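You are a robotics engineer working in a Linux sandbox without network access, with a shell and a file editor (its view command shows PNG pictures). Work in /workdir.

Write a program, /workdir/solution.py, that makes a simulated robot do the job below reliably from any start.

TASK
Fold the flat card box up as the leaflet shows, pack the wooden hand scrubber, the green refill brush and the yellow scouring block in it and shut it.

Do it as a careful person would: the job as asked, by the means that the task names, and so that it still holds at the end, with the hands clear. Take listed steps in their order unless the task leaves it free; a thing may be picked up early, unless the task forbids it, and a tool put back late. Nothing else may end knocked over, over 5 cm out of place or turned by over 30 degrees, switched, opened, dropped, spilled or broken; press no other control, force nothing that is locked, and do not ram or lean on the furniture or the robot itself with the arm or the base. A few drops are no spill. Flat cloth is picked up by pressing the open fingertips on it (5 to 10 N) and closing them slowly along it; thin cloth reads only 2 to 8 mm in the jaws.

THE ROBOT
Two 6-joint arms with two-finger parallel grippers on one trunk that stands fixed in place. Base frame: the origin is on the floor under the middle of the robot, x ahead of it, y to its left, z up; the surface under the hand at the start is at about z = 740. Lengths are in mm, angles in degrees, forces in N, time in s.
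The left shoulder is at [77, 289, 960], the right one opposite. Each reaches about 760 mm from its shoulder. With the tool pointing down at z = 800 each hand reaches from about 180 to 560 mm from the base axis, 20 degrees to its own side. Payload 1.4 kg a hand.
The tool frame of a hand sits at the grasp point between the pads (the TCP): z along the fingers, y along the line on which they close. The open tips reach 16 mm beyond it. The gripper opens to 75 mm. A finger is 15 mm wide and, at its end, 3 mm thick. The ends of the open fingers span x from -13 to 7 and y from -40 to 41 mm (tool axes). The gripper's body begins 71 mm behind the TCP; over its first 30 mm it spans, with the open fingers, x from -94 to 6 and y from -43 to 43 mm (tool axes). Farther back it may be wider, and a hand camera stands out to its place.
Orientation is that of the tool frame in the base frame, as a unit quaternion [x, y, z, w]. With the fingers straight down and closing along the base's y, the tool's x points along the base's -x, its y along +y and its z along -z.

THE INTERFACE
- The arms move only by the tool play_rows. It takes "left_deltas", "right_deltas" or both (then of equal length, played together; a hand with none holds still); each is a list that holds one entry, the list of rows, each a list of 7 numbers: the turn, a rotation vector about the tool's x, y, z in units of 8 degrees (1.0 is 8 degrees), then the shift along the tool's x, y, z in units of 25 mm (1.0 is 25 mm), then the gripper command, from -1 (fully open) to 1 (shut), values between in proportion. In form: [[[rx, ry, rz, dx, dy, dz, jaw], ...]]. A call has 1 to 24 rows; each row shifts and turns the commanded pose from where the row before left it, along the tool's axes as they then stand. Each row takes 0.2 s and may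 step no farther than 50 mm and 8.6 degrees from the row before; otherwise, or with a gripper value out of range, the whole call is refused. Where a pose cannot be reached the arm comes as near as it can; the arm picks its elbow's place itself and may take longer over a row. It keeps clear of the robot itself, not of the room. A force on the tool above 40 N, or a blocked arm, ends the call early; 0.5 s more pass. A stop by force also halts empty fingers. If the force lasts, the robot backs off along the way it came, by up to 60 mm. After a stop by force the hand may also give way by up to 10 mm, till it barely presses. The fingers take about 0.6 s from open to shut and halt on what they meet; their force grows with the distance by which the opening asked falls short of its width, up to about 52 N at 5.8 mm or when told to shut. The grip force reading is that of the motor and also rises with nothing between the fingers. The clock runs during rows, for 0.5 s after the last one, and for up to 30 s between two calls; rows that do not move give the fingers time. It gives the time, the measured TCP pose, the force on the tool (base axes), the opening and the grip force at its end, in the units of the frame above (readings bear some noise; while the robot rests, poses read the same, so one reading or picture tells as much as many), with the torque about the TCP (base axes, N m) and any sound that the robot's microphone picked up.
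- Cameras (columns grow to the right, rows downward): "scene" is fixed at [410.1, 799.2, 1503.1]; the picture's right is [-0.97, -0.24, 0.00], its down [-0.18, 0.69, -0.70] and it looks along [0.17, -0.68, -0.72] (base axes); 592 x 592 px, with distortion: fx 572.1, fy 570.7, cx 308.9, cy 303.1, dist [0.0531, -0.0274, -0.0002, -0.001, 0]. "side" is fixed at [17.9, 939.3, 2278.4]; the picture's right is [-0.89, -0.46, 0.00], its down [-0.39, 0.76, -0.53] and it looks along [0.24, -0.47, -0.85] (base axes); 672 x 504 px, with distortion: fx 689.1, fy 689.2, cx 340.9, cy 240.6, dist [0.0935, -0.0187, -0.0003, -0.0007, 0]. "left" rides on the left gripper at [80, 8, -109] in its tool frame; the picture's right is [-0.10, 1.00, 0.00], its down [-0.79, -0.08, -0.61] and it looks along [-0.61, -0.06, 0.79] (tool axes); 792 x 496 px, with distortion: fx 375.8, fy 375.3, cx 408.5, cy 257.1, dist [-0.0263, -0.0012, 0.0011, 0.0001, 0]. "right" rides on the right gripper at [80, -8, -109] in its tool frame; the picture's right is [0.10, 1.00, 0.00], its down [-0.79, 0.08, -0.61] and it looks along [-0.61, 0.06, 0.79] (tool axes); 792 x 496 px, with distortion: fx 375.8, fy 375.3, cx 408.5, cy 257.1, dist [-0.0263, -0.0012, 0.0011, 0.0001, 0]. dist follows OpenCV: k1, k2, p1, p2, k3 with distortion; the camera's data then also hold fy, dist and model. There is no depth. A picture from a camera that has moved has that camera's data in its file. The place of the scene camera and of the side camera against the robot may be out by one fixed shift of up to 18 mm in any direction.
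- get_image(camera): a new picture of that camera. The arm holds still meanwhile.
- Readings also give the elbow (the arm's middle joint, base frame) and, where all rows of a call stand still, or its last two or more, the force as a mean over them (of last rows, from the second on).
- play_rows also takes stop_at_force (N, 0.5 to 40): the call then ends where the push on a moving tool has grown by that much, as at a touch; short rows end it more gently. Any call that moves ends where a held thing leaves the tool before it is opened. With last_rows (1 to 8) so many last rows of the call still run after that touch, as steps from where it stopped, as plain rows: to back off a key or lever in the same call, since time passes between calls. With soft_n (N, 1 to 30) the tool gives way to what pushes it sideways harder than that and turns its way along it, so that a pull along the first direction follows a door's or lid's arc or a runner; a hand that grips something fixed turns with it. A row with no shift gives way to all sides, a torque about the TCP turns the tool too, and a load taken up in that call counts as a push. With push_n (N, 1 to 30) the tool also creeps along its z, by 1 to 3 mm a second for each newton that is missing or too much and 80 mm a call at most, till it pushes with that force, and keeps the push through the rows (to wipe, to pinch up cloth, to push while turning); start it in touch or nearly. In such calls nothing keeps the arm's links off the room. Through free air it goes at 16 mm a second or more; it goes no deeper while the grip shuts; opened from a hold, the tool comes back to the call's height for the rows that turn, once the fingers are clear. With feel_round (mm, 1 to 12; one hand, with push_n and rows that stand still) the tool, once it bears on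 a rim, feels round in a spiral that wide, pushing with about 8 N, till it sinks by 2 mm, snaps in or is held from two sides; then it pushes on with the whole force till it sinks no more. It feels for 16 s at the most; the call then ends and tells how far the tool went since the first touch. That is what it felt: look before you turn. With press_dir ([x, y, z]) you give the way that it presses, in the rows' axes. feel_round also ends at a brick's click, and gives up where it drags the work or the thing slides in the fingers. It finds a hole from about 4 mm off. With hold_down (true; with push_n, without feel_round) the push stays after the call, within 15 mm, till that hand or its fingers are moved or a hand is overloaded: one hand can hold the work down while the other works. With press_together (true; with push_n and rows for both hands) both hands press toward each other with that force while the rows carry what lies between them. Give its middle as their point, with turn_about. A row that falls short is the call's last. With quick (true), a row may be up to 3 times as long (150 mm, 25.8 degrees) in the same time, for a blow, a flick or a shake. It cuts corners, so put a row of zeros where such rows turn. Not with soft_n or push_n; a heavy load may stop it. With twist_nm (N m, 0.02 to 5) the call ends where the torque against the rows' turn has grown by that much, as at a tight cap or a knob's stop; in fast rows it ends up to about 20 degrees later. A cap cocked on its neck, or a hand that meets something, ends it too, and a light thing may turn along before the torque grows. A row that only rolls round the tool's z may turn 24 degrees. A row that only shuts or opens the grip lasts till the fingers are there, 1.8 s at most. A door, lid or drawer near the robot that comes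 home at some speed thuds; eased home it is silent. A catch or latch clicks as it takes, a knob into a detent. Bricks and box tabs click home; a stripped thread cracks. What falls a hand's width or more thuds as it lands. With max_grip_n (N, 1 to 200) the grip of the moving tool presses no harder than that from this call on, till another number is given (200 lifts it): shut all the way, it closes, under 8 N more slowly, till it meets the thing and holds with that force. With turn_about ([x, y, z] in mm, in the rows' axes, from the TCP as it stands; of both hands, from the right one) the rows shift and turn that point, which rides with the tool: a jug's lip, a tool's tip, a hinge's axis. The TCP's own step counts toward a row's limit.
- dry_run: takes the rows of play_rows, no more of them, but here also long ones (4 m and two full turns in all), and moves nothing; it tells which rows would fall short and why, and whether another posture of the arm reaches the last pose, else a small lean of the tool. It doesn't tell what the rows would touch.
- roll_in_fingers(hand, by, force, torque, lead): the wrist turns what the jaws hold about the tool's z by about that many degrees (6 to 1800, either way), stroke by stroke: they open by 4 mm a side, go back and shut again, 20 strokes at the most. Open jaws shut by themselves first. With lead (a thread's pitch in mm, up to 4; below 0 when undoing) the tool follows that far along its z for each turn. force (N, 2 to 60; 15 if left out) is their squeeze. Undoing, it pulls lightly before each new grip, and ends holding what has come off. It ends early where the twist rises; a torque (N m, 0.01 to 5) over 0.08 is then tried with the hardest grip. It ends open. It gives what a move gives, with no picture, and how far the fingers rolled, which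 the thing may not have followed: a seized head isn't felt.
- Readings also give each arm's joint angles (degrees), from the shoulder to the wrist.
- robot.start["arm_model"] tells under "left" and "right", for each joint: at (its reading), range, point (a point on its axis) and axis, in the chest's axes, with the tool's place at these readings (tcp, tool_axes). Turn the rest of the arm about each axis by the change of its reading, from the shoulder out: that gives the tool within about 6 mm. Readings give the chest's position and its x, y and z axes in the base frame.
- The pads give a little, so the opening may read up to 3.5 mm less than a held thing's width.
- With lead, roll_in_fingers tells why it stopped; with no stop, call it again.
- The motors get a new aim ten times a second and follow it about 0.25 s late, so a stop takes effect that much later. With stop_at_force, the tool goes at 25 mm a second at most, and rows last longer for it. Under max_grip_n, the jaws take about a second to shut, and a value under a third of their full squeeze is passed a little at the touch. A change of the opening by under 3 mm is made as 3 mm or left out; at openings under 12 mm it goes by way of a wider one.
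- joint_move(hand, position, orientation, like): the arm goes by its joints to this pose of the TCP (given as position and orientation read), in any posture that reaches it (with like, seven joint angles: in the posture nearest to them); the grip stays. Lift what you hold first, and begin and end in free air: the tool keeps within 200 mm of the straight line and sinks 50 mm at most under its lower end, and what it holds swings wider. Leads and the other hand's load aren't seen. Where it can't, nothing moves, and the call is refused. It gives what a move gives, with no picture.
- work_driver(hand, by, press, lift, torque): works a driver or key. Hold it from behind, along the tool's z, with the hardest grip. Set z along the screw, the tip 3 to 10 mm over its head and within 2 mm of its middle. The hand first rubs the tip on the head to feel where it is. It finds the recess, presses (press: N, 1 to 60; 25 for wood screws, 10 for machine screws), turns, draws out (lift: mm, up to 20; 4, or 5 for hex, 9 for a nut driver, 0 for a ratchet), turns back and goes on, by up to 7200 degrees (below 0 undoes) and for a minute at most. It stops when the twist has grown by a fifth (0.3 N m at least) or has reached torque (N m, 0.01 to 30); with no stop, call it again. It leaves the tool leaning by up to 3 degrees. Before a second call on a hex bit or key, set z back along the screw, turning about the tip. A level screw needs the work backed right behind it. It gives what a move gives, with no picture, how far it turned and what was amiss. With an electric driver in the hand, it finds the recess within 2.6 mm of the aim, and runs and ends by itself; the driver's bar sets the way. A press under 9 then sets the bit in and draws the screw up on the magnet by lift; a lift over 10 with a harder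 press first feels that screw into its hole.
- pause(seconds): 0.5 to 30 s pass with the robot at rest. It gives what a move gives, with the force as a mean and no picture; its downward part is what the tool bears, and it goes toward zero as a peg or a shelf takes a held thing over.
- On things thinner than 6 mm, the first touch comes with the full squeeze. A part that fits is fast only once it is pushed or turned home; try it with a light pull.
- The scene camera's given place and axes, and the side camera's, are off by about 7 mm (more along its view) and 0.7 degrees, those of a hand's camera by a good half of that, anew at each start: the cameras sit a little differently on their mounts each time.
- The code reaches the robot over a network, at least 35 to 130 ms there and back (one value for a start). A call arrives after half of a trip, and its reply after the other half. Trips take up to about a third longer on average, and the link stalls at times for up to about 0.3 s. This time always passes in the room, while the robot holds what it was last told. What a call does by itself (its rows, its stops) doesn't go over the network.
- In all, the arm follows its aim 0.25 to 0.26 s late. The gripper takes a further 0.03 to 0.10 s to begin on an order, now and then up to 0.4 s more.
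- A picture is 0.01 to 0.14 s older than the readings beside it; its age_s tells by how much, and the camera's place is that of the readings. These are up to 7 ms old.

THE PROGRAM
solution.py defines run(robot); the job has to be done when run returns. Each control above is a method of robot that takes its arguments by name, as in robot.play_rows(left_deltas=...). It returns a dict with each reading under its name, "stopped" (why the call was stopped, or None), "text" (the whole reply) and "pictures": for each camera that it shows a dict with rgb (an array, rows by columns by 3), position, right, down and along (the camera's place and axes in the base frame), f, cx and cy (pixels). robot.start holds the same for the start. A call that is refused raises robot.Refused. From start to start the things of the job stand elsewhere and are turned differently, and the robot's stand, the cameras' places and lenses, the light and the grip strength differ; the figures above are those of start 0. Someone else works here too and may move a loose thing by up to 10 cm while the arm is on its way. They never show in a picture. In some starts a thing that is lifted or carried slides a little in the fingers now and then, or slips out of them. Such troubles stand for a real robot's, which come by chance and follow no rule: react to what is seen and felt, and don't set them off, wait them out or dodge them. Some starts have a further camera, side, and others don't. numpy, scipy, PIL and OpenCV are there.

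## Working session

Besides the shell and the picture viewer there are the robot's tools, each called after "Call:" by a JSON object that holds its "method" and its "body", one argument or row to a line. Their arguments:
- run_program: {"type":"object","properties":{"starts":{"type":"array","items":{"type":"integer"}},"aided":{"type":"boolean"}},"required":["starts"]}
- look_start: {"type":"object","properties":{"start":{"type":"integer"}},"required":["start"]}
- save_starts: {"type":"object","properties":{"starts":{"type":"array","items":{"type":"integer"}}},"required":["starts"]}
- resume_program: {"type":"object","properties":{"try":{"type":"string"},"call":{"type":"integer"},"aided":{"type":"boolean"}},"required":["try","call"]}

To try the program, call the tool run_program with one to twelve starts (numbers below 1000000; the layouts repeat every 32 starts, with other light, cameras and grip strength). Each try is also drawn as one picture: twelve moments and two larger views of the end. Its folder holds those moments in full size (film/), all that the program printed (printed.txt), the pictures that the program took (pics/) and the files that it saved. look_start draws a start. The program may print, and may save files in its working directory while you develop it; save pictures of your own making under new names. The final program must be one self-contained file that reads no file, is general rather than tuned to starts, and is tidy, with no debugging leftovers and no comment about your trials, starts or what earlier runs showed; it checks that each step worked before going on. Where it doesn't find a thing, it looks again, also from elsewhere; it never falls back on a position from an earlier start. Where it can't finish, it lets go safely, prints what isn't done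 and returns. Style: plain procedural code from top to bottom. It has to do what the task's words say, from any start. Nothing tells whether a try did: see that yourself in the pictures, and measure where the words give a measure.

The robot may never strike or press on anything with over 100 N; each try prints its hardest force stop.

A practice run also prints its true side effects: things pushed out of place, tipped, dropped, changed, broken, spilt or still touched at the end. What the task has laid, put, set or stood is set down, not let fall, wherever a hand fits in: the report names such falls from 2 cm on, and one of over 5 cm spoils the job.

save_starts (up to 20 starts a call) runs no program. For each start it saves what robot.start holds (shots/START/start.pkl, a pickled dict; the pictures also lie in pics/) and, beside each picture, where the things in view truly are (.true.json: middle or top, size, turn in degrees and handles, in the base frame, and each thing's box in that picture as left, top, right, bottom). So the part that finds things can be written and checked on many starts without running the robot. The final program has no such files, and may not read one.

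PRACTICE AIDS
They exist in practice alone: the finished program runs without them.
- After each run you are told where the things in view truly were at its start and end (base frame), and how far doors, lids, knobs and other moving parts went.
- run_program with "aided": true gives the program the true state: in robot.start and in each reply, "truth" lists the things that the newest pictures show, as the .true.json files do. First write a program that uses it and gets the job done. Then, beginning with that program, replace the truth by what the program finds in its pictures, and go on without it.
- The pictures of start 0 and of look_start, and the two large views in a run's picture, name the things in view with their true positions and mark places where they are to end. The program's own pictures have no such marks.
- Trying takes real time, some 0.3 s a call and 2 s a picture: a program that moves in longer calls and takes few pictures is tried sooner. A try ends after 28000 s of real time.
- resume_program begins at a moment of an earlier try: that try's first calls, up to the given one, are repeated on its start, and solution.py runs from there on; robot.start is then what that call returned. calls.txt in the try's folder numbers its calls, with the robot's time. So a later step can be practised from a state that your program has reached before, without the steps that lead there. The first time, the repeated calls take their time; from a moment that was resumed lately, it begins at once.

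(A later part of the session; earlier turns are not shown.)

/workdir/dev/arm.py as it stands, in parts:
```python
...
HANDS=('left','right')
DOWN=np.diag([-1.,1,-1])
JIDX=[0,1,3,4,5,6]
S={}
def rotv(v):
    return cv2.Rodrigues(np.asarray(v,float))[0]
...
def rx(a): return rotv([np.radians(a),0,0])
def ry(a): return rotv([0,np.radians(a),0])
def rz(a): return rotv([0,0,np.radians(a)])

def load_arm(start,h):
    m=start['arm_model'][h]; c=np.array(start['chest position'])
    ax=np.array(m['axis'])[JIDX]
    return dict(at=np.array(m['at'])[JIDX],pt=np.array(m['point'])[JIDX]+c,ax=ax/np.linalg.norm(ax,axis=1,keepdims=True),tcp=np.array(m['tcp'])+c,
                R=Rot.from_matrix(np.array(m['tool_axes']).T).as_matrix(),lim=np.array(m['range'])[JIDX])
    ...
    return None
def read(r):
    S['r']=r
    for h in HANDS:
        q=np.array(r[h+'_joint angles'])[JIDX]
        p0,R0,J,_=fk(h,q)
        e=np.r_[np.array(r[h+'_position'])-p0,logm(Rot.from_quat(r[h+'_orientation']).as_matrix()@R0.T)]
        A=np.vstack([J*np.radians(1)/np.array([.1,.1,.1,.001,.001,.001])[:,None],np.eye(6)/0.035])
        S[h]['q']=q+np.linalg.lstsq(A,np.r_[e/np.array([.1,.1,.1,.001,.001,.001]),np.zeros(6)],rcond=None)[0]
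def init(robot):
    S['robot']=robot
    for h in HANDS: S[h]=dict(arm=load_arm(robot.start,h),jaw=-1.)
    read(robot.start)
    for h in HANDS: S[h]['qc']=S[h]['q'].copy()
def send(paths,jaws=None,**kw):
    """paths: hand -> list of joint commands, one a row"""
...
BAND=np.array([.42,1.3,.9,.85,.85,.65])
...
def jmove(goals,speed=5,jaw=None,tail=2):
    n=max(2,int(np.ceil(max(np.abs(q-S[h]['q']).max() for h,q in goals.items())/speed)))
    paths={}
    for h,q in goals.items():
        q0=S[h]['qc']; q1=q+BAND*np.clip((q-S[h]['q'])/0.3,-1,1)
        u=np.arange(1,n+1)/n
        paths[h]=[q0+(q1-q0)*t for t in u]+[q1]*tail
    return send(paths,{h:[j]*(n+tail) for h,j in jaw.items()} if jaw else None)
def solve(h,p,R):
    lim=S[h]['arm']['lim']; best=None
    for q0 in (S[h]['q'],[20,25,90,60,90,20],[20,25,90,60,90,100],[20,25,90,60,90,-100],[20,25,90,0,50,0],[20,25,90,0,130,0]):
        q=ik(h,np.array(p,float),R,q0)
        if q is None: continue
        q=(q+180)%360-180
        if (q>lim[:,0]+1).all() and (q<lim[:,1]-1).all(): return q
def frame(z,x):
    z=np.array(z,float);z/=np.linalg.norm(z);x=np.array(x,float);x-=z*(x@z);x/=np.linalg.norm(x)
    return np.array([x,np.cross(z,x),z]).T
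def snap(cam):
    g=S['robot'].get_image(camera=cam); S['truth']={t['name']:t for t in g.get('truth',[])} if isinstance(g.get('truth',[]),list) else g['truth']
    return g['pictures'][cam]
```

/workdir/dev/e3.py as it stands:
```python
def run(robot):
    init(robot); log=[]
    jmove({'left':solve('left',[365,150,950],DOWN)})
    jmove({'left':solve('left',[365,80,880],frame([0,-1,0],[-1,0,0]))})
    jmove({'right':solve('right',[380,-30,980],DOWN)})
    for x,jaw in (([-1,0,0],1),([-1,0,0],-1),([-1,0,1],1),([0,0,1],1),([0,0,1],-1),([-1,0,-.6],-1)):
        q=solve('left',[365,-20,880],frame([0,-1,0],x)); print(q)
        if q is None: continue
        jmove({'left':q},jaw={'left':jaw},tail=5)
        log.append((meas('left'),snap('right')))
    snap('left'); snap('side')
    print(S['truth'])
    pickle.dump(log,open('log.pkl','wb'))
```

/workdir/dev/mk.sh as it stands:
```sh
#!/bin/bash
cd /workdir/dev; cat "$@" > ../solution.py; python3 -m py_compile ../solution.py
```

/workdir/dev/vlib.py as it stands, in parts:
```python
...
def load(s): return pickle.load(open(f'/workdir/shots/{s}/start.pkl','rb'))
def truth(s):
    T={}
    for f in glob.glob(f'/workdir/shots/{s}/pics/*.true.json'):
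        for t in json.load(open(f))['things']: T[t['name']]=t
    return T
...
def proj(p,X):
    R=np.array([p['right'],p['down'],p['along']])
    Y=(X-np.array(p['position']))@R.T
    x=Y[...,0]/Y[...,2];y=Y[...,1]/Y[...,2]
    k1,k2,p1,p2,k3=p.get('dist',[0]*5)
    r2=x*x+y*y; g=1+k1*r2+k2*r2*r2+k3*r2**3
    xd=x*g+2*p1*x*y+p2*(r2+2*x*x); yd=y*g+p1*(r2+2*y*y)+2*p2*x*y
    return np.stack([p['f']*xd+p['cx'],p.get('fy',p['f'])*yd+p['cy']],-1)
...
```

Call:
{"method": "run_program", "body": {
  "starts": [1],
  "aided": true
}}

```text
start 1: the program crashed; ended at 2 s after 1 calls; force stops 0; side effects: none; picture: runs/006_start1/film.png
truly, at the start (base frame, mm): flat card box middle [381.0, 70.0, 741.0], turned -10.0 degrees; wooden hand scrubber middle [472.0, -235.0, 754.0], turned 102.0 degrees; flat card box inside top [382.0, 71.0, 743.0], turned -10.0 degrees; green refill brush middle [388.0, -244.0, 754.0], turned -82.0 degrees; yellow scouring block middle [304.0, -259.0, 754.0], turned 95.0 degrees; flat card box left side middle [260.0, 92.0, 741.0], turned to 0.0 degrees (shut 90.0, open 0.0); flat card box left front ear middle [242.0, -9.0, 741.0], turned to -0.0 degrees (shut 90.0, open 0.0); grey order tray middle [388.0, -247.0, 746.0], turned 98.0 degrees; flat card box front wall middle [363.0, -32.0, 741.0], turned to -0.0 degrees (shut 90.0, open 0.0); flat card box left back ear middle [279.0, 193.0, 741.0], turned to 0.0 degrees (shut 90.0, open 0.0); flat card box wall top middle [358.0, -61.0, 741.0], turned to -0.0 degrees (shut 90.0, open 0.0); flat card box inner wall middle [352.0, -90.0, 741.0], turned to 0.0 degrees (shut 90.0, open 0.0); flat card box back wall middle [400.0, 171.0, 741.0], turned to -0.0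 degrees (shut 90.0, open 0.0); flat card box right side middle [503.0, 48.0, 741.0], turned to 0.0 degrees (shut 90.0, open 0.0); flat card box left lid wing middle [308.0, 291.0, 741.0], turned to 0.0 degrees (shut 90.0, open 0.0); flat card box right front ear middle [484.0, -53.0, 741.0], turned to -0.0 degrees (shut 90.0, open 0.0)
truly, at the end (base frame, mm): flat card box middle [381.0, 70.0, 741.0], turned -10.0 degrees; wooden hand scrubber middle [472.0, -235.0, 754.0], turned 102.0 degrees; flat card box inside top [382.0, 71.0, 743.0], turned -10.0 degrees; green refill brush middle [388.0, -244.0, 754.0], turned -82.0 degrees; yellow scouring block middle [304.0, -259.0, 754.0], turned 95.0 degrees; flat card box back wall middle [400.0, 171.0, 741.0], turned to -0.0 degrees (shut 90.0, open 0.0); flat card box left back ear middle [279.0, 193.0, 741.0], turned to 0.0 degrees (shut 90.0, open 0.0); grey order tray middle [388.0, -247.0, 746.0], turned 98.0 degrees; flat card box left side middle [260.0, 92.0, 741.0], turned to 0.0 degrees (shut 90.0, open 0.0); flat card box lid middle [417.0, 268.0, 741.0], turned to 0.0 degrees (shut 90.0, open 0.0); flat card box left lid wing middle [308.0, 291.0, 741.0], turned to 0.0 degrees (shut 90.0, open 0.0); flat card box right back ear middle [521.0, 149.0, 741.0], turned to 0.0 degrees (shut 90.0, open 0.0); flat card box right side middle [503.0, 48.0, 741.0], turned to 0.0 degrees (shut 90.0, open 0.0); flat card box front wall middle [363.0, -32.0, 741.0], turned to -0.0 degrees (shut 90.0, open 0.0); flat card box right lid wing middle [528.0, 251.0, 741.0], turned to 0.0 degrees (shut 90.0, open 0.0); flat card box left front ear middle [242.0, -9.0, 741.0], turned to -0.0 degrees (shut 90.0, open 0.0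)
truly, parts that move: flat card box left side turns from 90 (shut) to 0 (open) degrees: 0 at the start, 0 to 0 on the way, 0 at the end; flat card box left front ear turns from 90 (shut) to 0 (open) degrees: -0 at the start, -0 to -0 on the way, -0 at the end; flat card box front wall turns from 90 (shut) to 0 (open) degrees: -0 at the start, -0 to -0 on the way, -0 at the end; flat card box left back ear turns from 90 (shut) to 0 (open) degrees: 0 at the start, 0 to 0 on the way, 0 at the end; flat card box wall top turns from 90 (shut) to 0 (open) degrees: -0 at the start, -0 to -0 on the way, -0 at the end; flat card box inner wall turns from 90 (shut) to 0 (open) degrees: 0 at the start, 0 to 0 on the way, 0 at the end; flat card box back wall turns from 90 (shut) to 0 (open) degrees: -0 at the start, -0 to -0 on the way, -0 at the end; flat card box right side turns from 90 (shut) to 0 (open) degrees: 0 at the start, 0 to 0 on the way, 0 at the end
Traceback (most recent call last):
  File "solution.py", line 110, in run
    jmove({'left':solve('left',[365,80,880],frame([0,-1,0],[-1,0,0]))})
    ~~~~~^^^^^^^^^^^^^^^^^^^^^^^^^^^^^^^^^^^^^^^^^^^^^^^^^^^^^^^^^^^^^^
  File "solution.py", line 87, in jmove
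    n=max(2,int(np.ceil(max(np.abs(q-S[h]['q']).max() for h,q in goals.items())/speed)))
                        ~~~^^^^^^^^^^^^^^^^^^^^^^^^^^^^^^^^^^^^^^^^^^^^^^^^^^^^
  File "solution.py", line 87, in <genexpr>
    n=max(2,int(np.ceil(max(np.abs(q-S[h]['q']).max() for h,q in goals.items())/speed)))
                                   ~^~~~~~~~~~
TypeError: unsupported operand type(s) for -: 'NoneType' and 'float'
```

```bash
cd /workdir/dev; python3 - <<'E'
s=open('arm.py').read()
a=s.index('def load_arm'); b=s.index('def read(')
s=s[:a]+'''SIDE={'left':1,'right':-1}
LIMITS=np.array([[-148,173],[-88,118],[2,175],[-88,88],[2,178],[-118,118]],float)
UPPER,FORE,FORE_UP,WRIST,TOOL,TOOL_OUT=264.,245.,60.,74.,166.25,44.
def fk(h,q):
    s=SIDE[h]; P=np.zeros((6,3)); A=np.zeros((6,3))
    R=rz(-s*q[0]); P[0]=[60,300*s,960]; A[0]=[0,0,-s]; A[1:4]=R[:,1]
    P[1]=P[0]+20*R[:,0]
    R=R@ry(q[1]); P[2]=P[1]+UPPER*R[:,2]
    R=R@ry(q[2]-90); P[3]=P[2]+R@[FORE,0,FORE_UP]
    R=R@ry(q[3]-90); P[4]=P[5]=P[3]-WRIST*R[:,2]; A[4]=s*R[:,0]
    R=R@rx(s*(q[4]-90)); A[5]=s*R[:,2]
    R=R@rz(s*q[5])@DOWN
    p=P[5]+R@[TOOL_OUT,0,TOOL]
    return p,R,np.vstack([np.cross(A,p-P).T,A.T]),P
def ik(h,p,R):
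    s=SIDE[h]
    w=np.asarray(p,float)-R@[TOOL_OUT,0,TOOL]-[60,300*s,960]
    head=np.degrees(np.arctan2(w[1],w[0]))
    L=rz(-head)@R; z=L[:,2]
    roll=np.degrees(np.arcsin(np.clip(z[1],-1,1))); pitch=np.arctan2(-z[0],-z[2])
    r=np.hypot(w[0],w[1])-20+WRIST*np.sin(pitch); up=w[2]+WRIST*np.cos(pitch)
    d=np.hypot(r,up); fore=np.hypot(FORE,FORE_UP)
    if not abs(UPPER-fore)+20<d<UPPER+fore: return None
    q2=np.degrees(np.arctan2(r,up)-np.arccos((UPPER**2+d*d-fore**2)/(2*UPPER*d)))
    q3=180+np.degrees(np.arctan2(FORE_UP,FORE)-np.arccos((UPPER**2+fore**2-d*d)/(2*UPPER*fore)))
    pitch=np.degrees(pitch)
    M=(ry(pitch)@rx(roll)).T@L@DOWN
    return np.array([-s*head,q2,q3,pitch+180-q2-q3,90+s*roll,s*np.degrees(np.arctan2(M[1,0],M[0,0]))])
def margin(q):
    return -99 if q is None else min((q-LIMITS[:,0]).min(),(LIMITS[:,1]-q).min(),q[2]-25)
'''+s[b:]
s=s.replace("dict(arm=load_arm(robot.start,h),jaw=-1.)","dict(jaw=-1.)")
a=s.index('def solve('); b=s.index('def frame(')
s=s[:a]+'''def solve(h,p,R):
    q=ik(h,p,R)
    return q if margin(q)>1 else None
'''+s[b:]
open('arm.py','w').write(s)
E
sed -i 's/frame(\[0,-1,0\]/frame([0,-1,-.4]/g' e3.py
cat > mock.py <<'E'
import sys,pickle,numpy as np,runpy
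from scipy.spatial.transform import Rotation as Rot
import arm
class Mock:
    class Refused(Exception): pass
    def __init__(s,n):
        s.start=pickle.load(open(f'/workdir/shots/{n}/start.pkl','rb')); s.r=dict(s.start); s.n=0
        from vlib import truth
        s.T=list(truth(n).values()); s.start['truth']=s.T
        s.c={h:(np.array(s.r[h+'_position']),Rot.from_quat(s.r[h+'_orientation']).as_matrix()) for h in arm.HANDS}
        s.q={h:arm.ik(h,*s.c[h]) for h in arm.HANDS}
    def play_rows(s,**k):
        s.r=dict(s.r); s.n+=1
        for h in arm.HANDS:
            for row in k.get(h+'_deltas',[[]])[0]:
                p,R=s.c[h]; row=np.array(row); assert np.linalg.norm(row[3:6])<=2 and np.linalg.norm(row[:3])*8<=8.6 and abs(row[6])<=1
                s.c[h]=(p+R@row[3:6]*25,R@Rot.from_rotvec(np.radians(row[:3]*8)).as_matrix())
                q=arm.ik(h,*s.c[h])
                if arm.margin(q)<-0.01: print('MOCK: limit',h,q)
                if q is not None: s.q[h]=np.clip(s.q[h],q-arm.BAND,q+arm.BAND)
                s.r[h+'_finger_gap']=(1-row[6])*37.5
            p,R=arm.fk(h,s.q[h])[:2]
            s.r[h+'_position']=list(p);s.r[h+'_orientation']=list(Rot.from_matrix(R).as_quat());s.r[h+'_joint angles']=list(np.insert(s.q[h],2,0))
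        return s.r
    def pause(s,seconds): return s.r
    def get_image(s,camera): return dict(pictures=s.start['pictures'],truth=s.T)
if __name__=='__main__':
    import os; os.chdir('/tmp'); m=Mock(int(sys.argv[1])); runpy.run_path('/workdir/solution.py')['run'](m); print('calls',m.n)
E
python3 -c "
from arm import *;from vlib import load
for s in (0,5,8):
  for h in HANDS:
    d=load(s);q=np.array(d[h+'_joint angles'])[JIDX];p,R=fk(h,q)[:2];print(p-d[h+'_position'],np.abs(ik(h,p,R)-q).max())
"; ./mk.sh arm.py e3.py; python3 mock.py 1 | cut -c1-150
```

```text
[ 0.04 -0.02 -0.22] 4.263256414560601e-14
[-0.26 -0.45 -0.2 ] 5.684341886080802e-14
[-0.09 -0.1  -0.25] 1.4210854715202004e-14
[-0.14 -0.06 -0.02] 2.842170943040401e-14
[-0.05 -0.07  0.2 ] 1.4210854715202004e-14
[-0.38  0.03  0.23] 2.842170943040401e-14Traceback (most recent call last):
  File "/workdir/dev/mock.py", line 28, in <module>
    import os; os.chdir('/tmp'); m=Mock(int(sys.argv[1])); runpy.run_path('/workdir/solution.py')['run'](m); print('calls',m.n)
                                                           ~~~~~~~~~~~~~~~~~~~~~~~~~~~~~~~~~~~~~~~~~~~~~^^^
  File "/workdir/solution.py", line 113, in run
    jmove({'right':solve('right',[380,-30,980],DOWN)})
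    ~~~~~^^^^^^^^^^^^^^^^^^^^^^^^^^^^^^^^^^^^^^^^^^^^^
  File "/workdir/solution.py", line 93, in jmove
    n=max(2,int(np.ceil(max(np.abs(q-S[h]['q']).max() for h,q in goals.items())/speed)))
                        ~~~^^^^^^^^^^^^^^^^^^^^^^^^^^^^^^^^^^^^^^^^^^^^^^^^^^^^
  File "/workdir/solution.py", line 93, in <genexpr>
    n=max(2,int(np.ceil(max(np.abs(q-S[h]['q']).max() for h,q in goals.items())/speed)))
                                   ~^~~~~~~~~~
TypeError: unsupported operand type(s) for -: 'NoneType' and 'float'
```

```bash
cd /workdir/dev; sed -i 's/\[380,-30,980\]/[380,-50,930]/; s/\[365,-20,880\]/[365,-50,810]/; s/\[365,80,880\]/[365,80,820]/' e3.py; ./mk.sh arm.py e3.py; python3 mock.py 1 | cut -c1-150
```

```text
[ 29.27  47.98 115.63 -34.33  35.91  56.47]
[ 29.27  47.98 115.63 -34.33  35.91  56.47]
[ 28.69  51.89 118.55 -40.63  35.46  98.71]
None
None
[ 30.66  44.23 116.67 -32.79  37.    28.81]
{'flat card box': {'name': 'flat card box', 'centre': [381.0, 70.0, 741.0], 'size': [193.0, 153.0, 3.0], 'yaw': -10.0, 'tilt': 0, 'foot_top_z': [740.0
calls 7
```

```bash
cd /workdir/dev; sed -i 's/(\[-1,0,1\],1),(\[0,0,1\],1),(\[0,0,1\],-1),(\[-1,0,-.6\],-1)/([-1,0,1.4],1),([-1,0,1.4],-1),([-1,0,-.6],1),([-1,0,-1],-1)/; s/print(S\[.truth.\])/print(list(S["truth"]))/' e3.py; ./mk.sh arm.py e3.py; python3 mock.py 1 | cut -c1-150
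```

```text
[ 29.27  47.98 115.63 -34.33  35.91  56.47]
[ 29.27  47.98 115.63 -34.33  35.91  56.47]
[ 28.84  52.37 119.81 -42.52  35.57 108.43]
[ 28.84  52.37 119.81 -42.52  35.57 108.43]
[ 30.66  44.23 116.67 -32.79  37.    28.81]
[ 31.51  42.37 117.98 -32.92  37.67  15.92]
['flat card box', 'wooden hand scrubber', 'flat card box inside', 'green refill brush', 'yellow scouring block', 'flat card box left side', 'flat card
calls 9
```

Call:
{"method": "run_program", "body": {
  "starts": [1],
  "aided": true
}}

```text
start 1: the program ran to its end; ended at 27 s after 17 calls; force stops 0; side effects: none; picture: runs/007_start1/film.png
truly, at the start (base frame, mm): flat card box middle [381.0, 70.0, 741.0], turned -10.0 degrees; wooden hand scrubber middle [472.0, -235.0, 754.0], turned 102.0 degrees; flat card box inside top [382.0, 71.0, 743.0], turned -10.0 degrees; green refill brush middle [388.0, -244.0, 754.0], turned -82.0 degrees; yellow scouring block middle [304.0, -259.0, 754.0], turned 95.0 degrees; flat card box left side middle [260.0, 92.0, 741.0], turned to 0.0 degrees (shut 90.0, open 0.0); flat card box left front ear middle [242.0, -9.0, 741.0], turned to -0.0 degrees (shut 90.0, open 0.0); grey order tray middle [388.0, -247.0, 746.0], turned 98.0 degrees; flat card box front wall middle [363.0, -32.0, 741.0], turned to -0.0 degrees (shut 90.0, open 0.0); flat card box left back ear middle [279.0, 193.0, 741.0], turned to 0.0 degrees (shut 90.0, open 0.0); flat card box wall top middle [358.0, -61.0, 741.0], turned to -0.0 degrees (shut 90.0, open 0.0); flat card box inner wall middle [352.0, -90.0, 741.0], turned to 0.0 degrees (shut 90.0, open 0.0); flat card box back wall middle [400.0, 171.0, 741.0], turned to -0.0 degrees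 (shut 90.0, open 0.0); flat card box right side middle [503.0, 48.0, 741.0], turned to 0.0 degrees (shut 90.0, open 0.0); flat card box left lid wing middle [308.0, 291.0, 741.0], turned to 0.0 degrees (shut 90.0, open 0.0); flat card box right front ear middle [484.0, -53.0, 741.0], turned to -0.0 degrees (shut 90.0, open 0.0)
truly, at the end (base frame, mm): flat card box middle [381.0, 70.0, 742.0], turned -10.0 degrees; wooden hand scrubber middle [472.0, -235.0, 754.0], turned 102.0 degrees; flat card box inside top [381.0, 71.0, 743.0], turned -10.0 degrees; green refill brush middle [388.0, -244.0, 754.0], turned -82.0 degrees; yellow scouring block middle [304.0, -259.0, 754.0], turned 95.0 degrees; flat card box front wall middle [363.0, -32.0, 742.0], turned to 0.0 degrees (shut 90.0, open 0.0); flat card box wall top middle [357.0, -61.0, 742.0], turned to -0.0 degrees (shut 90.0, open 0.0); flat card box inner wall middle [352.0, -90.0, 742.0], turned to -0.0 degrees (shut 90.0, open 0.0); flat card box right front ear middle [484.0, -53.0, 742.0], turned to 0.0 degrees (shut 90.0, open 0.0); flat card box left front ear middle [242.0, -9.0, 742.0], turned to 0.0 degrees (shut 90.0, open 0.0); flat card box right side middle [502.0, 47.0, 742.0], turned to 0.0 degrees (shut 90.0, open 0.0); flat card box left side middle [260.0, 92.0, 742.0], turned to 0.0 degrees (shut 90.0, open 0.0); grey order tray middle [388.0, -247.0, 746.0], turned 98.0 degrees; flat card box back wall middle [400.0, 171.0, 742.0], turned to 0.2 degrees (shut 90.0, open 0.0); flat card box right back ear middle [520.0, 148.0, 742.0], turned to 0.0 degrees (shut 90.0, open 0.0); flat card box left back ear middle [278.0, 193.0, 742.0], turned to 0.0 degrees (shut 90.0, open 0.0)
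truly, parts that move: flat card box left side turns from 90 (shut) to 0 (open) degrees: 0 at the start, 0 to 0 on the way, 0 at the end; flat card box left front ear turns from 90 (shut) to 0 (open) degrees: -0 at the start, -0 to -0 on the way, 0 at the end; flat card box front wall turns from 90 (shut) to 0 (open) degrees: -0 at the start, -0 to -0 on the way, 0 at the end; flat card box left back ear turns from 90 (shut) to 0 (open) degrees: 0 at the start, 0 to 0 on the way, 0 at the end; flat card box wall top turns from 90 (shut) to 0 (open) degrees: -0 at the start, -0 to -0 on the way, -0 at the end; flat card box inner wall turns from 90 (shut) to 0 (open) degrees: 0 at the start, 0 to 0 on the way, -0 at the end; flat card box back wall turns from 90 (shut) to 0 (open) degrees: -0 at the start, -0 to 0.2 on the way, 0.2 at the end; flat card box right side turns from 90 (shut) to 0 (open) degrees: 0 at the start, 0 to 0 on the way, 0 at the end
[ 29.27  47.98 115.63 -34.33  35.91  56.47]
[ 29.27  47.98 115.63 -34.33  35.91  56.47]
[ 28.84  52.37 119.81 -42.52  35.57 108.43]
[ 28.84  52.37 119.81 -42.52  35.57 108.43]
[ 30.66  44.23 116.67 -32.79  37.    28.81]
[ 31.51  42.37 117.98 -32.92  37.67  15.92]
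['flat card box', 'wooden hand scrubber', 'flat card box inside', 'green refill brush', 'yellow scouring block', 'flat card box front wall', 'flat card box wall top', 'flat card box inner wall', 'flat card box right front ear', 'flat card box left front ear', 'flat card box right side', 'flat card box left side', 'grey order tray', 'flat card box back wall', 'flat card box right back ear', 'flat card box left back ear']
```

```bash
cd /workdir/dev; python3 -c "
from vlib import *
L=pickle.load(open('../runs/007_start1/log.pkl','rb'))
ims=[]
for (p,R),g in L:
    im=(255*(g['rgb']/255.)**.6).astype(np.uint8).copy()
    for x in (-40,-20,0,20):
      for z in (16,0,-20,-40,-71):
        u=proj(g,p+R@[x,0,z]); cv2.circle(im,(int(u[0]),int(u[1])),1,(255,0,0),-1)
    ims.append(cv2.resize(im[40:320,260:660],None,fx=1.5,fy=1.5,interpolation=cv2.INTER_CUBIC))
cv2.imwrite('/tmp/a.png',np.vstack([np.hstack(ims[:3]),np.hstack(ims[3:])])[...,::-1])
"
```

```text
(no output)
```

View /tmp/a.png

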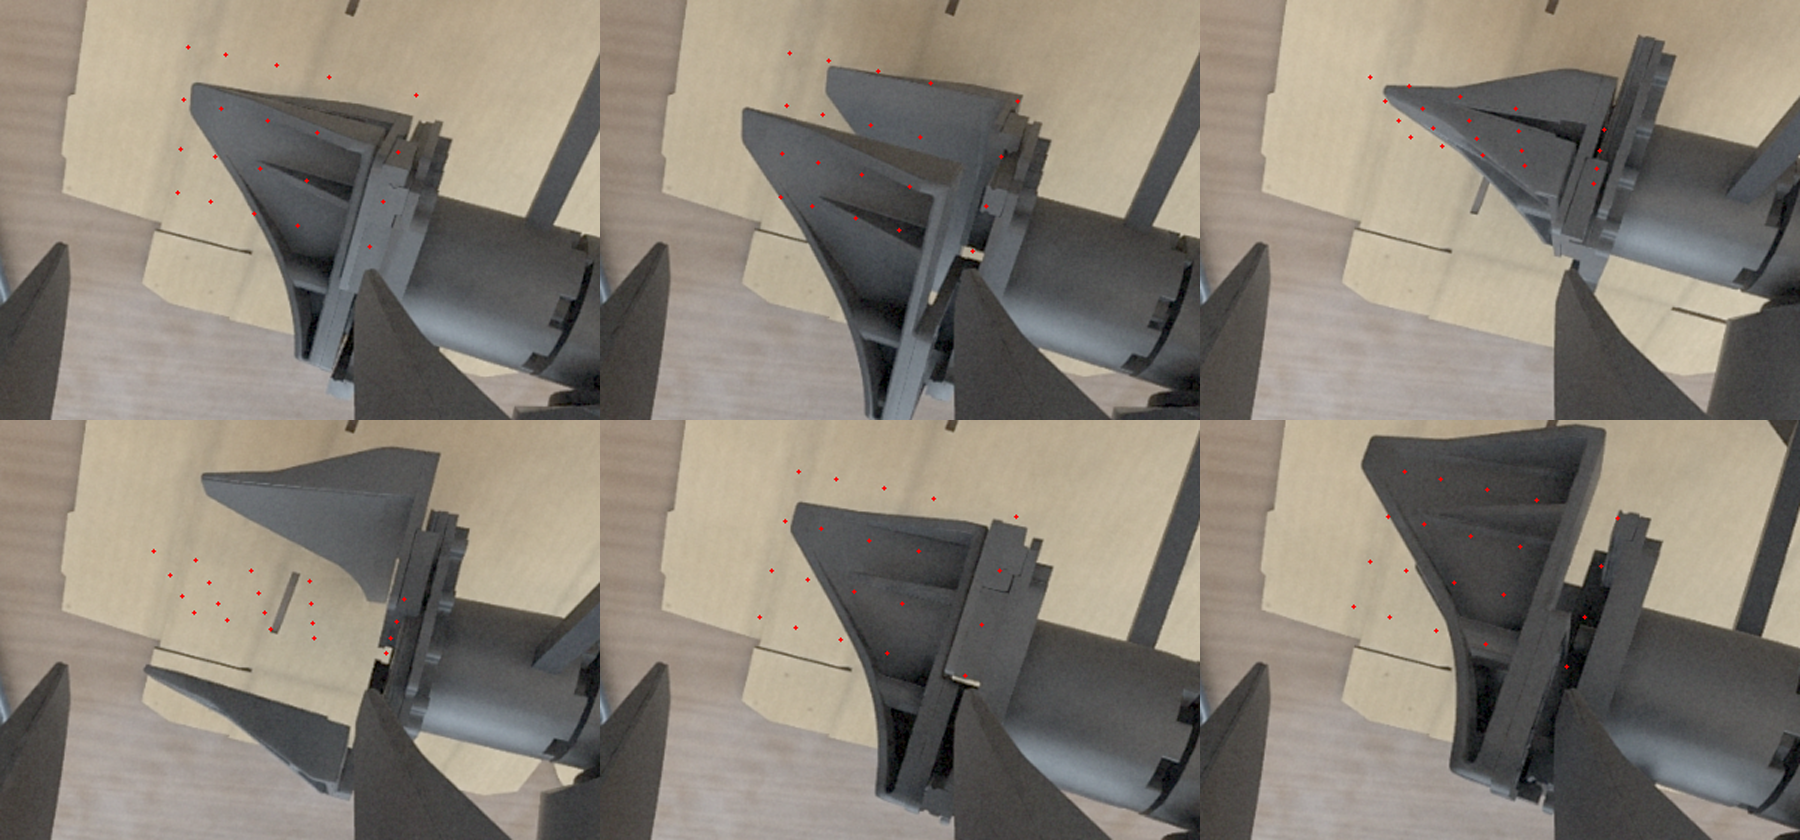

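```bash
cd /workdir/dev
python3 -c "
from vlib import *
from scipy.spatial.transform import Rotation as Rot
rows=[]
for s in range(5):
  d=load(s); ims=[]
  for h in('left','right'):
    g=d['pictures'][h];p=np.array(d[h+'_position']);R=Rot.from_quat(d[h+'_orientation']).as_matrix()
    print(s,h,(R.T@(g['position']-p)).round(1),(R.T@g['along']).round(3),(R.T@g['right']).round(3),g['f'],g['rgb'].shape)
    for sy in(-1,1):
      c=proj(g,p+R@[0,sy*37.5,5]).astype(int)
      im=cv2.resize((255*(g['rgb'][c[1]-35:c[1]+35,c[0]-40:c[0]+40]/255.)**.5).astype(np.uint8),None,fx=5,fy=5,interpolation=cv2.INTER_CUBIC)
      for X in ([6,37.5,16],[6,40.5,16],[-5,37.5,16],[-5,40.5,16],[6,37.5,0],[-16,37.5,0]):
        u=(proj(g,p+R@(np.array(X)*[1,sy,1]))-c+[40.5,35.5])*5; cv2.circle(im,(int(u[0]),int(u[1])),2,(255,0,0),-1)
      ims.append(im)
  rows.append(np.hstack(ims))
cv2.imwrite('/tmp/a.png',np.vstack(rows[:4])[...,::-1])
"
```

```text
0 left [  80.2    9.1 -108.4] [-0.609 -0.058  0.791] [-0.097  0.995 -0.001] 375.8 (496, 792, 3)
0 right [  81.    -7.2 -108.9] [-0.608  0.061  0.792] [ 0.099  0.995 -0.001] 375.8 (496, 792, 3)
1 left [  80.     9.3 -108.5] [-0.61  -0.057  0.79 ] [-0.096  0.995 -0.002] 375.8 (496, 792, 3)
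1 right [  80.9   -7.  -109.1] [-0.609  0.062  0.791] [ 0.099  0.995 -0.002] 375.8 (496, 792, 3)
2 left [  80.5    9.3 -108.4] [-0.61  -0.062  0.79 ] [-0.098  0.995  0.002] 375.8 (496, 792, 3)
2 right [  81.6   -7.1 -108.9] [-0.61   0.059  0.79 ] [0.098 0.995 0.001] 375.8 (496, 792, 3)
3 left [  80.2    9.2 -108.6] [-0.61  -0.062  0.79 ] [-0.098  0.995  0.002] 375.8 (496, 792, 3)
3 right [  81.3   -7.  -108.8] [-0.611  0.057  0.789] [0.095 0.995 0.002] 375.8 (496, 792, 3)
4 left [  80.     9.2 -108.8] [-0.608 -0.06   0.792] [-0.097  0.995  0.001] 375.8 (496, 792, 3)
4 right [  81.1   -6.9 -108.9] [-0.609  0.059  0.791] [0.098 0.995 0.001] 375.8 (496, 792, 3)
```

View /tmp/a.png

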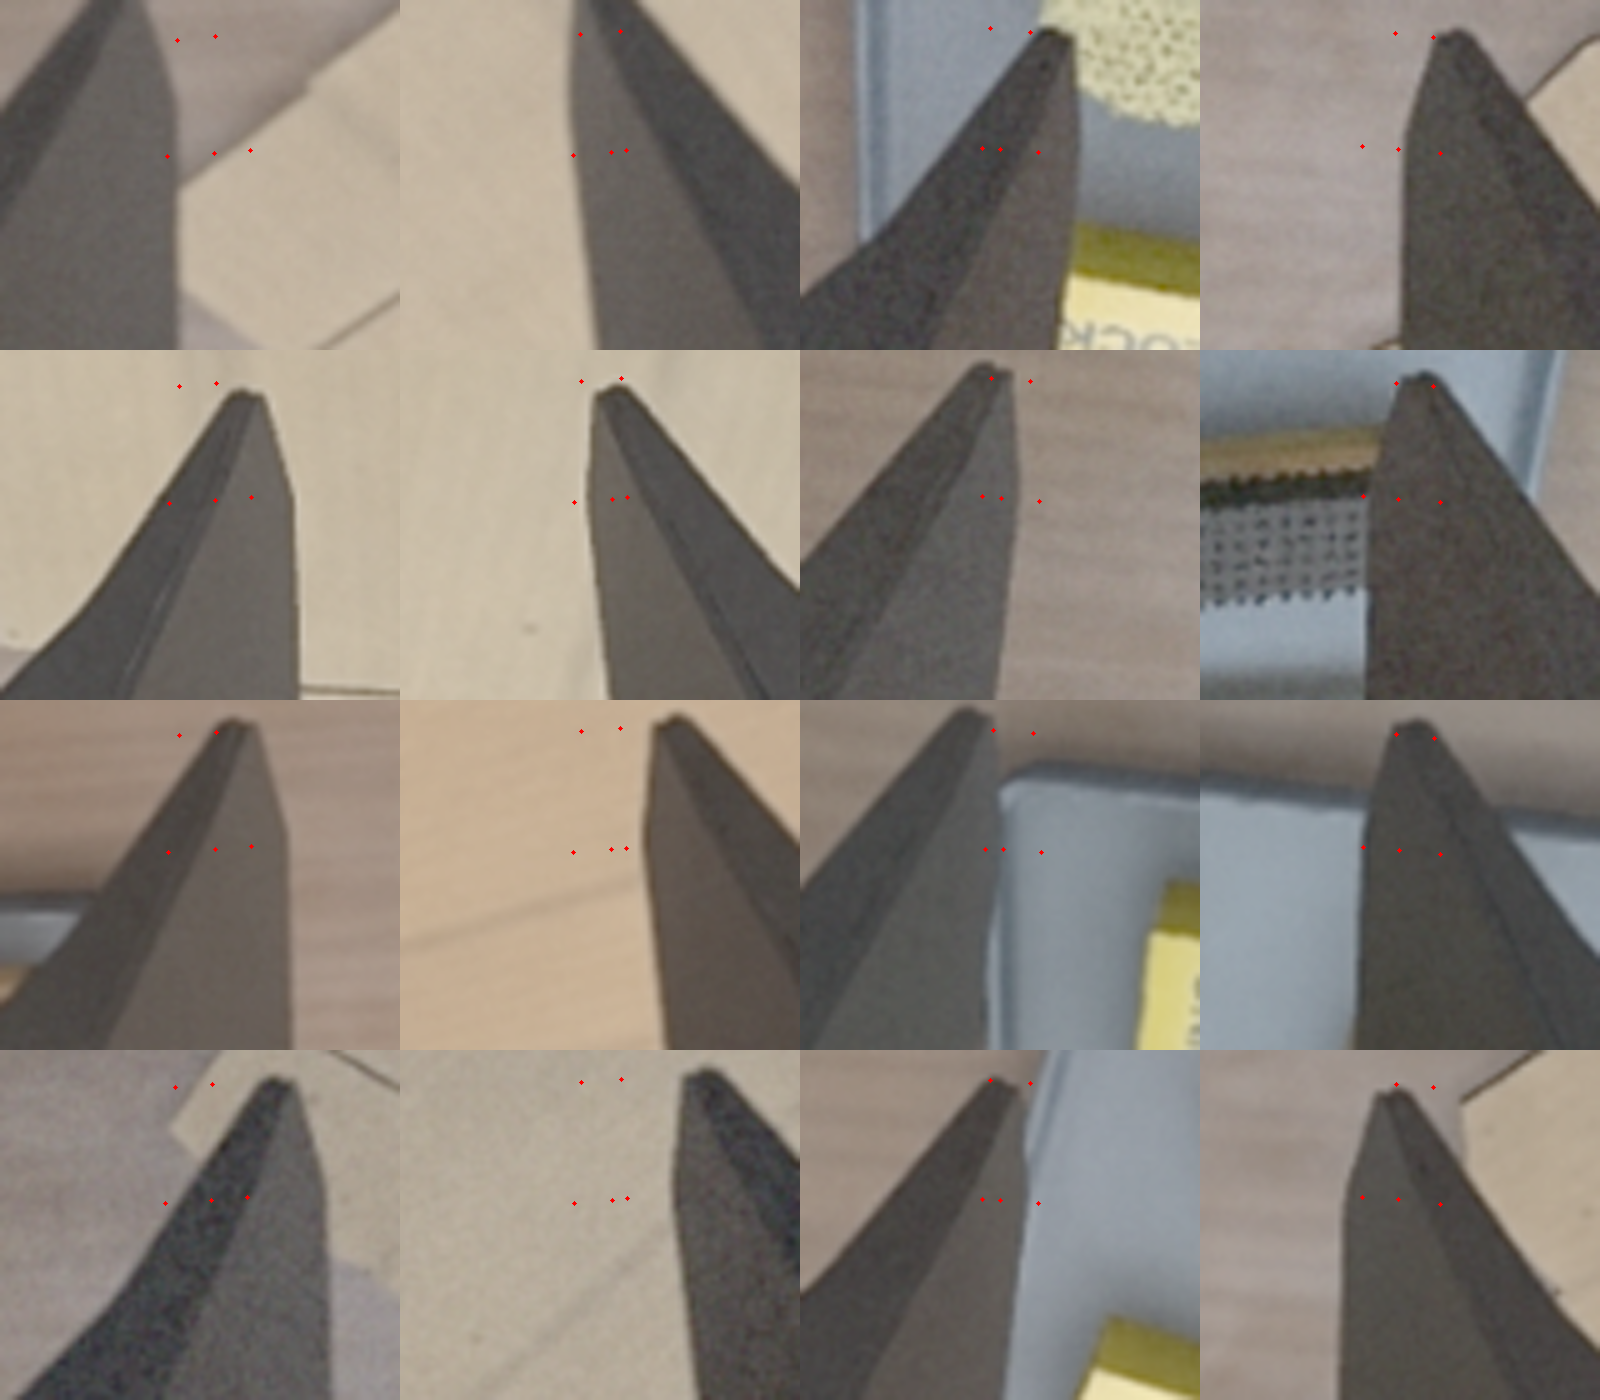

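```bash
cd /workdir/dev; cat > fing0.py <<'E'
from vlib import *
from scipy.spatial.transform import Rotation as Rot
from scipy.ndimage import map_coordinates
from scipy.optimize import least_squares
np.set_printoptions(suppress=True,linewidth=200,precision=2)
def toolcam(d,h):
    g=dict(d['pictures'][h]);p=np.array(d[h+'_position']);R=Rot.from_quat(d[h+'_orientation']).as_matrix()
    g['position']=R.T@(g['position']-p)
    for k in('right','down','along'):g[k]=R.T@g[k]
    return g
def back(g,uv,ax,val):
    d=g['right']*(uv[0]-g['cx'])/g['f']+g['down']*(uv[1]-g['cy'])/g['f']+g['along']
    return g['position']+d*(val-g['position'][ax])/d[ax]
def moved(p,d):
    R=Rot.from_rotvec(d[3:]).as_matrix(); q=dict(p); q['position']=p['position']+d[:3]
    for k in('right','down','along'):q[k]=R@np.array(p[k])
    return q
G=[toolcam(load(s),h) for s in range(32) for h in('left','right')]
g=G[4]; off=np.array([-9,2])
V=np.array([back(g,np.array(u)+off,a,v) for u,a,v in [((143,405),0,6),((268,290),0,6),((311,220),0,6),((318,221),1,-37.5),((324,243),1,-37.5),((321,400),1,-37.5)]])*[1,-1,1]
print(V)
TS=[np.linspace(.15,.9,8),np.linspace(.1,.92,8),np.array([.35,.65]),np.linspace(.2,.8,4),np.linspace(.05,.6,8)]
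def pts(V):
    P=np.vstack([V[i]+t[:,None]*(V[i+1]-V[i]) for i,t in enumerate(TS)]);T=np.vstack([np.tile(V[i+1]-V[i],(len(t),1)) for i,t in enumerate(TS)])
    return np.vstack([P,P*[1,-1,1]]),np.vstack([T,T*[1,-1,1]]),np.r_[np.ones(len(P)),-np.ones(len(P))]
def edges(g,q,V,rg):
    P,T,sg=pts(V);u=proj(q,P);t=proj(q,P+T*.01)-u;n=np.stack([-t[:,1],t[:,0]],1)*sg[:,None];n/=np.linalg.norm(n,axis=1,keepdims=True)
    ts=np.arange(-rg-1.5,rg+1.51,.25);uv=u[:,None]+n[:,None]*ts[None,:,None]
    v=map_coordinates(g['gray'],[uv[...,1],uv[...,0]],order=1,mode='nearest')
    d=(v[:,12:]-v[:,:-12])*(v[:,:-12]<np.maximum(60,0.6*v[:,12:]));k=d.argmax(1)
    w=np.clip(d-.6*d.max(1,keepdims=True),0,None)*(np.abs(np.arange(d.shape[1])-k[:,None])<10)
    return u+n*((w*ts[6:-6]).sum(1)/(w.sum(1)+1e-9))[:,None],n,d.max(1)>25
PR=np.r_[[1/2.5]*3,[1/.004]*3]*.3
D=np.zeros((64,6))
for g in G: g['gray']=cv2.GaussianBlur(g['rgb'].astype(np.float32).mean(2),(0,0),.7)
for it,rg in enumerate((28,15,8,5,4,3,3,3)):
    obs=[edges(g,moved(g,d),V,rg) for g,d in zip(G,D)]
    def res(i,d,V):
        o,n,ok=obs[i]; return np.r_[((proj(moved(G[i],d),pts(V)[0])-o)*n).sum(1)*ok,d*PR]
    for _ in range(3):
        rows=[];A=np.zeros((64*66+18,64*6+18));b=np.zeros(len(A))
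        for i in range(64):
            r=res(i,D[i],V);w=1/np.sqrt(1+(r/max(.5,rg/6))**2);w[-6:]=1;sl=slice(i*66,i*66+66);b[sl]=-r*w
            for j in range(6):A[sl,i*6+j]=(res(i,D[i]+np.eye(6)[j]*1e-4,V)-r)/1e-4*w
            if it>1:
              for j in range(18):A[sl,384+j]=(res(i,D[i],V+np.eye(18)[j].reshape(6,3)*1e-3)-r)/1e-3*w
        pw=np.ones((6,3))*.3;pw[3:,1]=30
        A[-18:,-18:]=np.diag(pw.ravel())
        x=np.linalg.solve(A.T@A,A.T@b);D+=x[:384].reshape(64,6);V+=x[384:].reshape(6,3)
    print(rg,np.median(np.abs(np.concatenate([res(i,D[i],V)[:-6][obs[i][2]] for i in range(64)]))))
print(V);print(D[::2].mean(0),D[1::2].mean(0),D.std(0)*[1,1,1,57,57,57])
print(np.mean([g['position'] for g in G[::2]],0),np.mean([g['position'] for g in G[1::2]],0),set((g['f'],g['rgb'].shape) for g in G))
ims=[]
for i in (0,3,8,21):
    im=(255*(G[i]['rgb']/255.)**.6).astype(np.uint8)
    for u in proj(moved(G[i],D[i]),pts(V)[0]):cv2.circle(im,(int(u[0]+.5),int(u[1]+.5)),1,(255,0,0),-1)
    ims.append(im[170:430,100:720])
cv2.imwrite('/tmp/a.png',np.vstack([np.hstack(ims[:2]),np.hstack(ims[2:])])[...,::-1])
E
python3 fing0.py
```

```text
[[  6.    62.28 -60.85]
 [  6.    44.45 -23.72]
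 [  6.    40.    15.53]
 [  5.13  37.5   15.79]
 [ -4.94  37.5   14.96]
 [-39.42  37.5  -33.7 ]]
28 1.4897850737816327
15 1.3627278813171704
8 0.15836604372485236
5 0.09872392946661224
4 0.08448974881965084
3 0.07982008533822071
3 0.08004388801661702
3 0.07958685455171619
[[ 10.43  65.19 -68.27]
 [  8.59  44.35 -13.36]
 [  8.06  39.81  14.79]
 [  6.82  37.48  14.88]
 [ -4.24  37.41  14.6 ]
 [-38.49  37.6  -29.45]]
[ 1.   -1.2  -0.74 -0.    0.   -0.  ] [-1.02  0.12  0.72  0.   -0.   -0.  ] [3.6  2.67 4.24 0.22 0.21 0.21]
[  80.08    9.06 -108.37] [  81.22   -7.09 -108.95] {(375.8, (496, 792, 3))}
```

View /tmp/a.png

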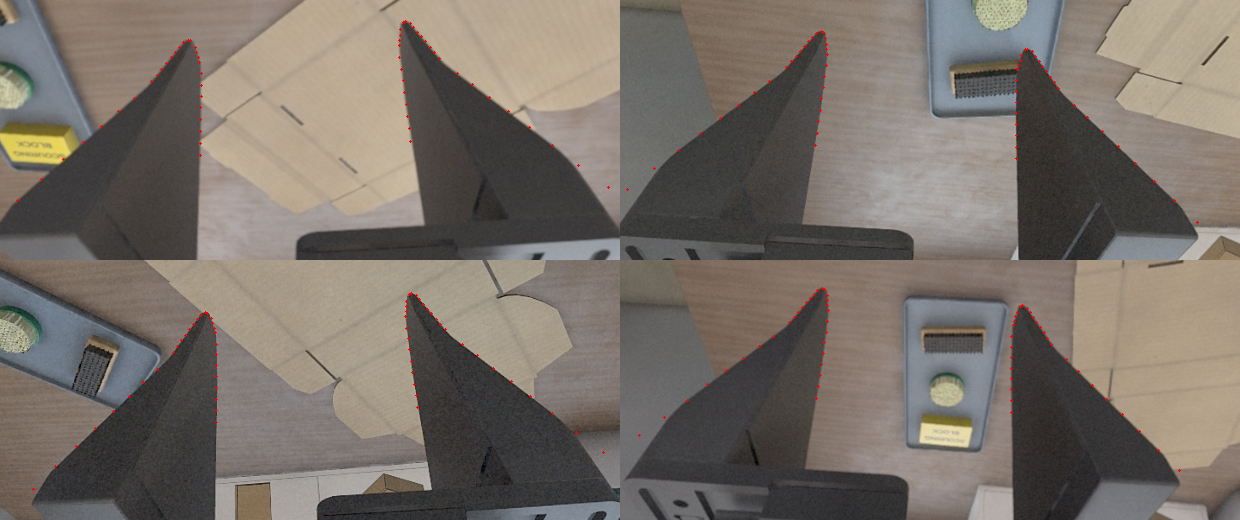

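```bash
cd /workdir/dev
cat > e4.py <<'E'
def run(robot):
    init(robot); log=[]; rng=np.random.default_rng(1)
    T={t['name']:t for t in robot.start['truth']}; b=T['flat card box']; c=np.array(b['centre']); B=rz(b['yaw'])
    park={h:np.array([-30,0,95,70,90,0.]) for h in HANDS}
    jmove(park)
    def rec(h,tag):
        g=snap(h); log.append((h,tag,S[h]['q'].copy(),S[h]['qc'].copy(),{k:v for k,v in S['r'].items() if k.startswith(h)},g))
    for h in HANDS:
        n=0
        while n<22:
            p=c+B@[rng.uniform(-120,120),rng.uniform(-120,150),rng.uniform(70,130)]
            a=rng.uniform(0,2*np.pi); R=rotv(np.radians(rng.uniform(0,35))*np.array([np.cos(a),np.sin(a),0]))@rz(rng.uniform(-100,100))@DOWN
            q=ik(h,p,R)
            if margin(q)<5 or fk(h,q)[3][4][0]<260: continue
            q0=S[h]['q']
            if min(fk(h,q0+(q-q0)*t)[0][2] for t in np.linspace(0,1,10))<790: continue
            jmove({h:q},speed=7); rec(h,'free'); n+=1
        for p,R in ((c+[0,0,0],rx(SIDE[h]*-15)@DOWN),(c+[-30,40,0],rx(SIDE[h]*-30)@rz(-50*SIDE[h])@DOWN)):
            jmove({h:solve(h,p+[0,0,90],R)})
            jmove({h:solve(h,p+[0,0,40],R)},speed=2,jaw={h:1}); rec(h,'above')
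            for z in (25,18,12,6,0,-8,-16):
                jmove({h:ik(h,p+[0,0,z],R)},speed=1); rec(h,'press%d'%z)
            jmove({h:solve(h,p+[0,0,120],R)},jaw={h:-1})
        jmove({h:park[h]})
    pickle.dump(log,open('log.pkl','wb'))
E
./mk.sh arm.py e4.py; python3 mock.py 12 | cut -c1-150
```

```text
calls 92
```

Call:
{"method": "run_program", "body": {
  "starts": [12],
  "aided": true
}}

```text
start 12: the program ran to its end; ended at 251 s after 168 calls; force stops 0; side effects: none; picture: runs/008_start12/film.png
truly, at the start (base frame, mm): flat card box middle [370.0, 119.0, 741.0], turned -96.0 degrees; wooden hand scrubber middle [410.0, -338.0, 754.0], turned 14.0 degrees; flat card box inside top [372.0, 119.0, 743.0], turned -96.0 degrees; green refill brush middle [397.0, -254.0, 754.0], turned -170.0 degrees; yellow scouring block middle [379.0, -171.0, 754.0], turned 7.0 degrees; flat card box right front ear middle [255.0, 7.0, 741.0], turned to -0.0 degrees (shut 90.0, open 0.0); flat card box front wall middle [267.0, 130.0, 741.0], turned to -0.0 degrees (shut 90.0, open 0.0); flat card box right side middle [357.0, -3.0, 741.0], turned to 0.0 degrees (shut 90.0, open 0.0); flat card box wall top middle [237.0, 133.0, 741.0], turned to -0.0 degrees (shut 90.0, open 0.0); flat card box inner wall middle [208.0, 136.0, 741.0], turned to -0.0 degrees (shut 90.0, open 0.0); flat card box right back ear middle [459.0, -14.0, 741.0], turned to 0.0 degrees (shut 90.0, open 0.0); grey order tray middle [395.0, -254.0, 746.0], turned 10.0 degrees; flat card box left front ear middle [281.0, 252.0, 741.0], turned to -0.0 degrees (shut 90.0, open 0.0); flat card box back wall middle [473.0, 108.0, 741.0], turned to -0.0 degrees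 (shut 90.0, open 0.0); flat card box left side middle [383.0, 242.0, 741.0], turned to 0.0 degrees (shut 90.0, open 0.0); flat card box left back ear middle [485.0, 231.0, 741.0], turned to 0.0 degrees (shut 90.0, open 0.0)
truly, at the end (base frame, mm): flat card box middle [383.0, 124.0, 741.0], turned -97.0 degrees; wooden hand scrubber middle [410.0, -338.0, 754.0], turned 14.0 degrees; flat card box inside top [385.0, 124.0, 743.0], turned -97.0 degrees; green refill brush middle [397.0, -254.0, 754.0], turned -170.0 degrees; yellow scouring block middle [379.0, -171.0, 754.0], turned 7.0 degrees; grey order tray middle [395.0, -254.0, 746.0], turned 10.0 degrees; flat card box left front ear middle [295.0, 258.0, 742.0], turned to 0.0 degrees (shut 90.0, open 0.0); flat card box left side middle [397.0, 246.0, 742.0], turned to 0.0 degrees (shut 90.0, open 0.0); flat card box left back ear middle [499.0, 234.0, 742.0], turned to 0.0 degrees (shut 90.0, open 0.0); tea towel middle [591.0, 582.0, 760.0], its own corners [[704.0, 507.0, 769.0], [704.0, 656.0, 745.0], [490.0, 656.0, 745.0], [482.0, 511.0, 764.0]], 25% lying open; white towel tub middle [593.0, 580.0, 765.0], turned -90.0 degrees; flat card box front wall middle [280.0, 136.0, 742.0], turned to 0.0 degrees (shut 90.0, open 0.0); flat card box wall top middle [251.0, 139.0, 742.0], turned to -0.0 degrees (shut 90.0, open 0.0); flat card box inner wall middle [221.0, 143.0, 742.0], turned to -0.0 degrees (shut 90.0, open 0.0)
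truly, parts that move: flat card box right front ear turns from 90 (shut) to 0 (open) degrees: -0 at the start, -0 to -0 on the way, 0 at the end; flat card box front wall turns from 90 (shut) to 0 (open) degrees: -0 at the start, -0 to -0 on the way, 0 at the end; flat card box right side turns from 90 (shut) to 0 (open) degrees: 0 at the start, 0 to 0 on the way, 0 at the end; flat card box wall top turns from 90 (shut) to 0 (open) degrees: -0 at the start, -0 to -0 on the way, -0 at the end; flat card box inner wall turns from 90 (shut) to 0 (open) degrees: -0 at the start, -0 to -0 on the way, -0 at the end; flat card box right back ear turns from 90 (shut) to 0 (open) degrees: 0 at the start, 0 to 0 on the way, 0 at the end; flat card box left front ear turns from 90 (shut) to 0 (open) degrees: -0 at the start, -0 to -0 on the way, 0 at the end; flat card box back wall turns from 90 (shut) to 0 (open) degrees: -0 at the start, -0 to -0 on the way, 0 at the end
```

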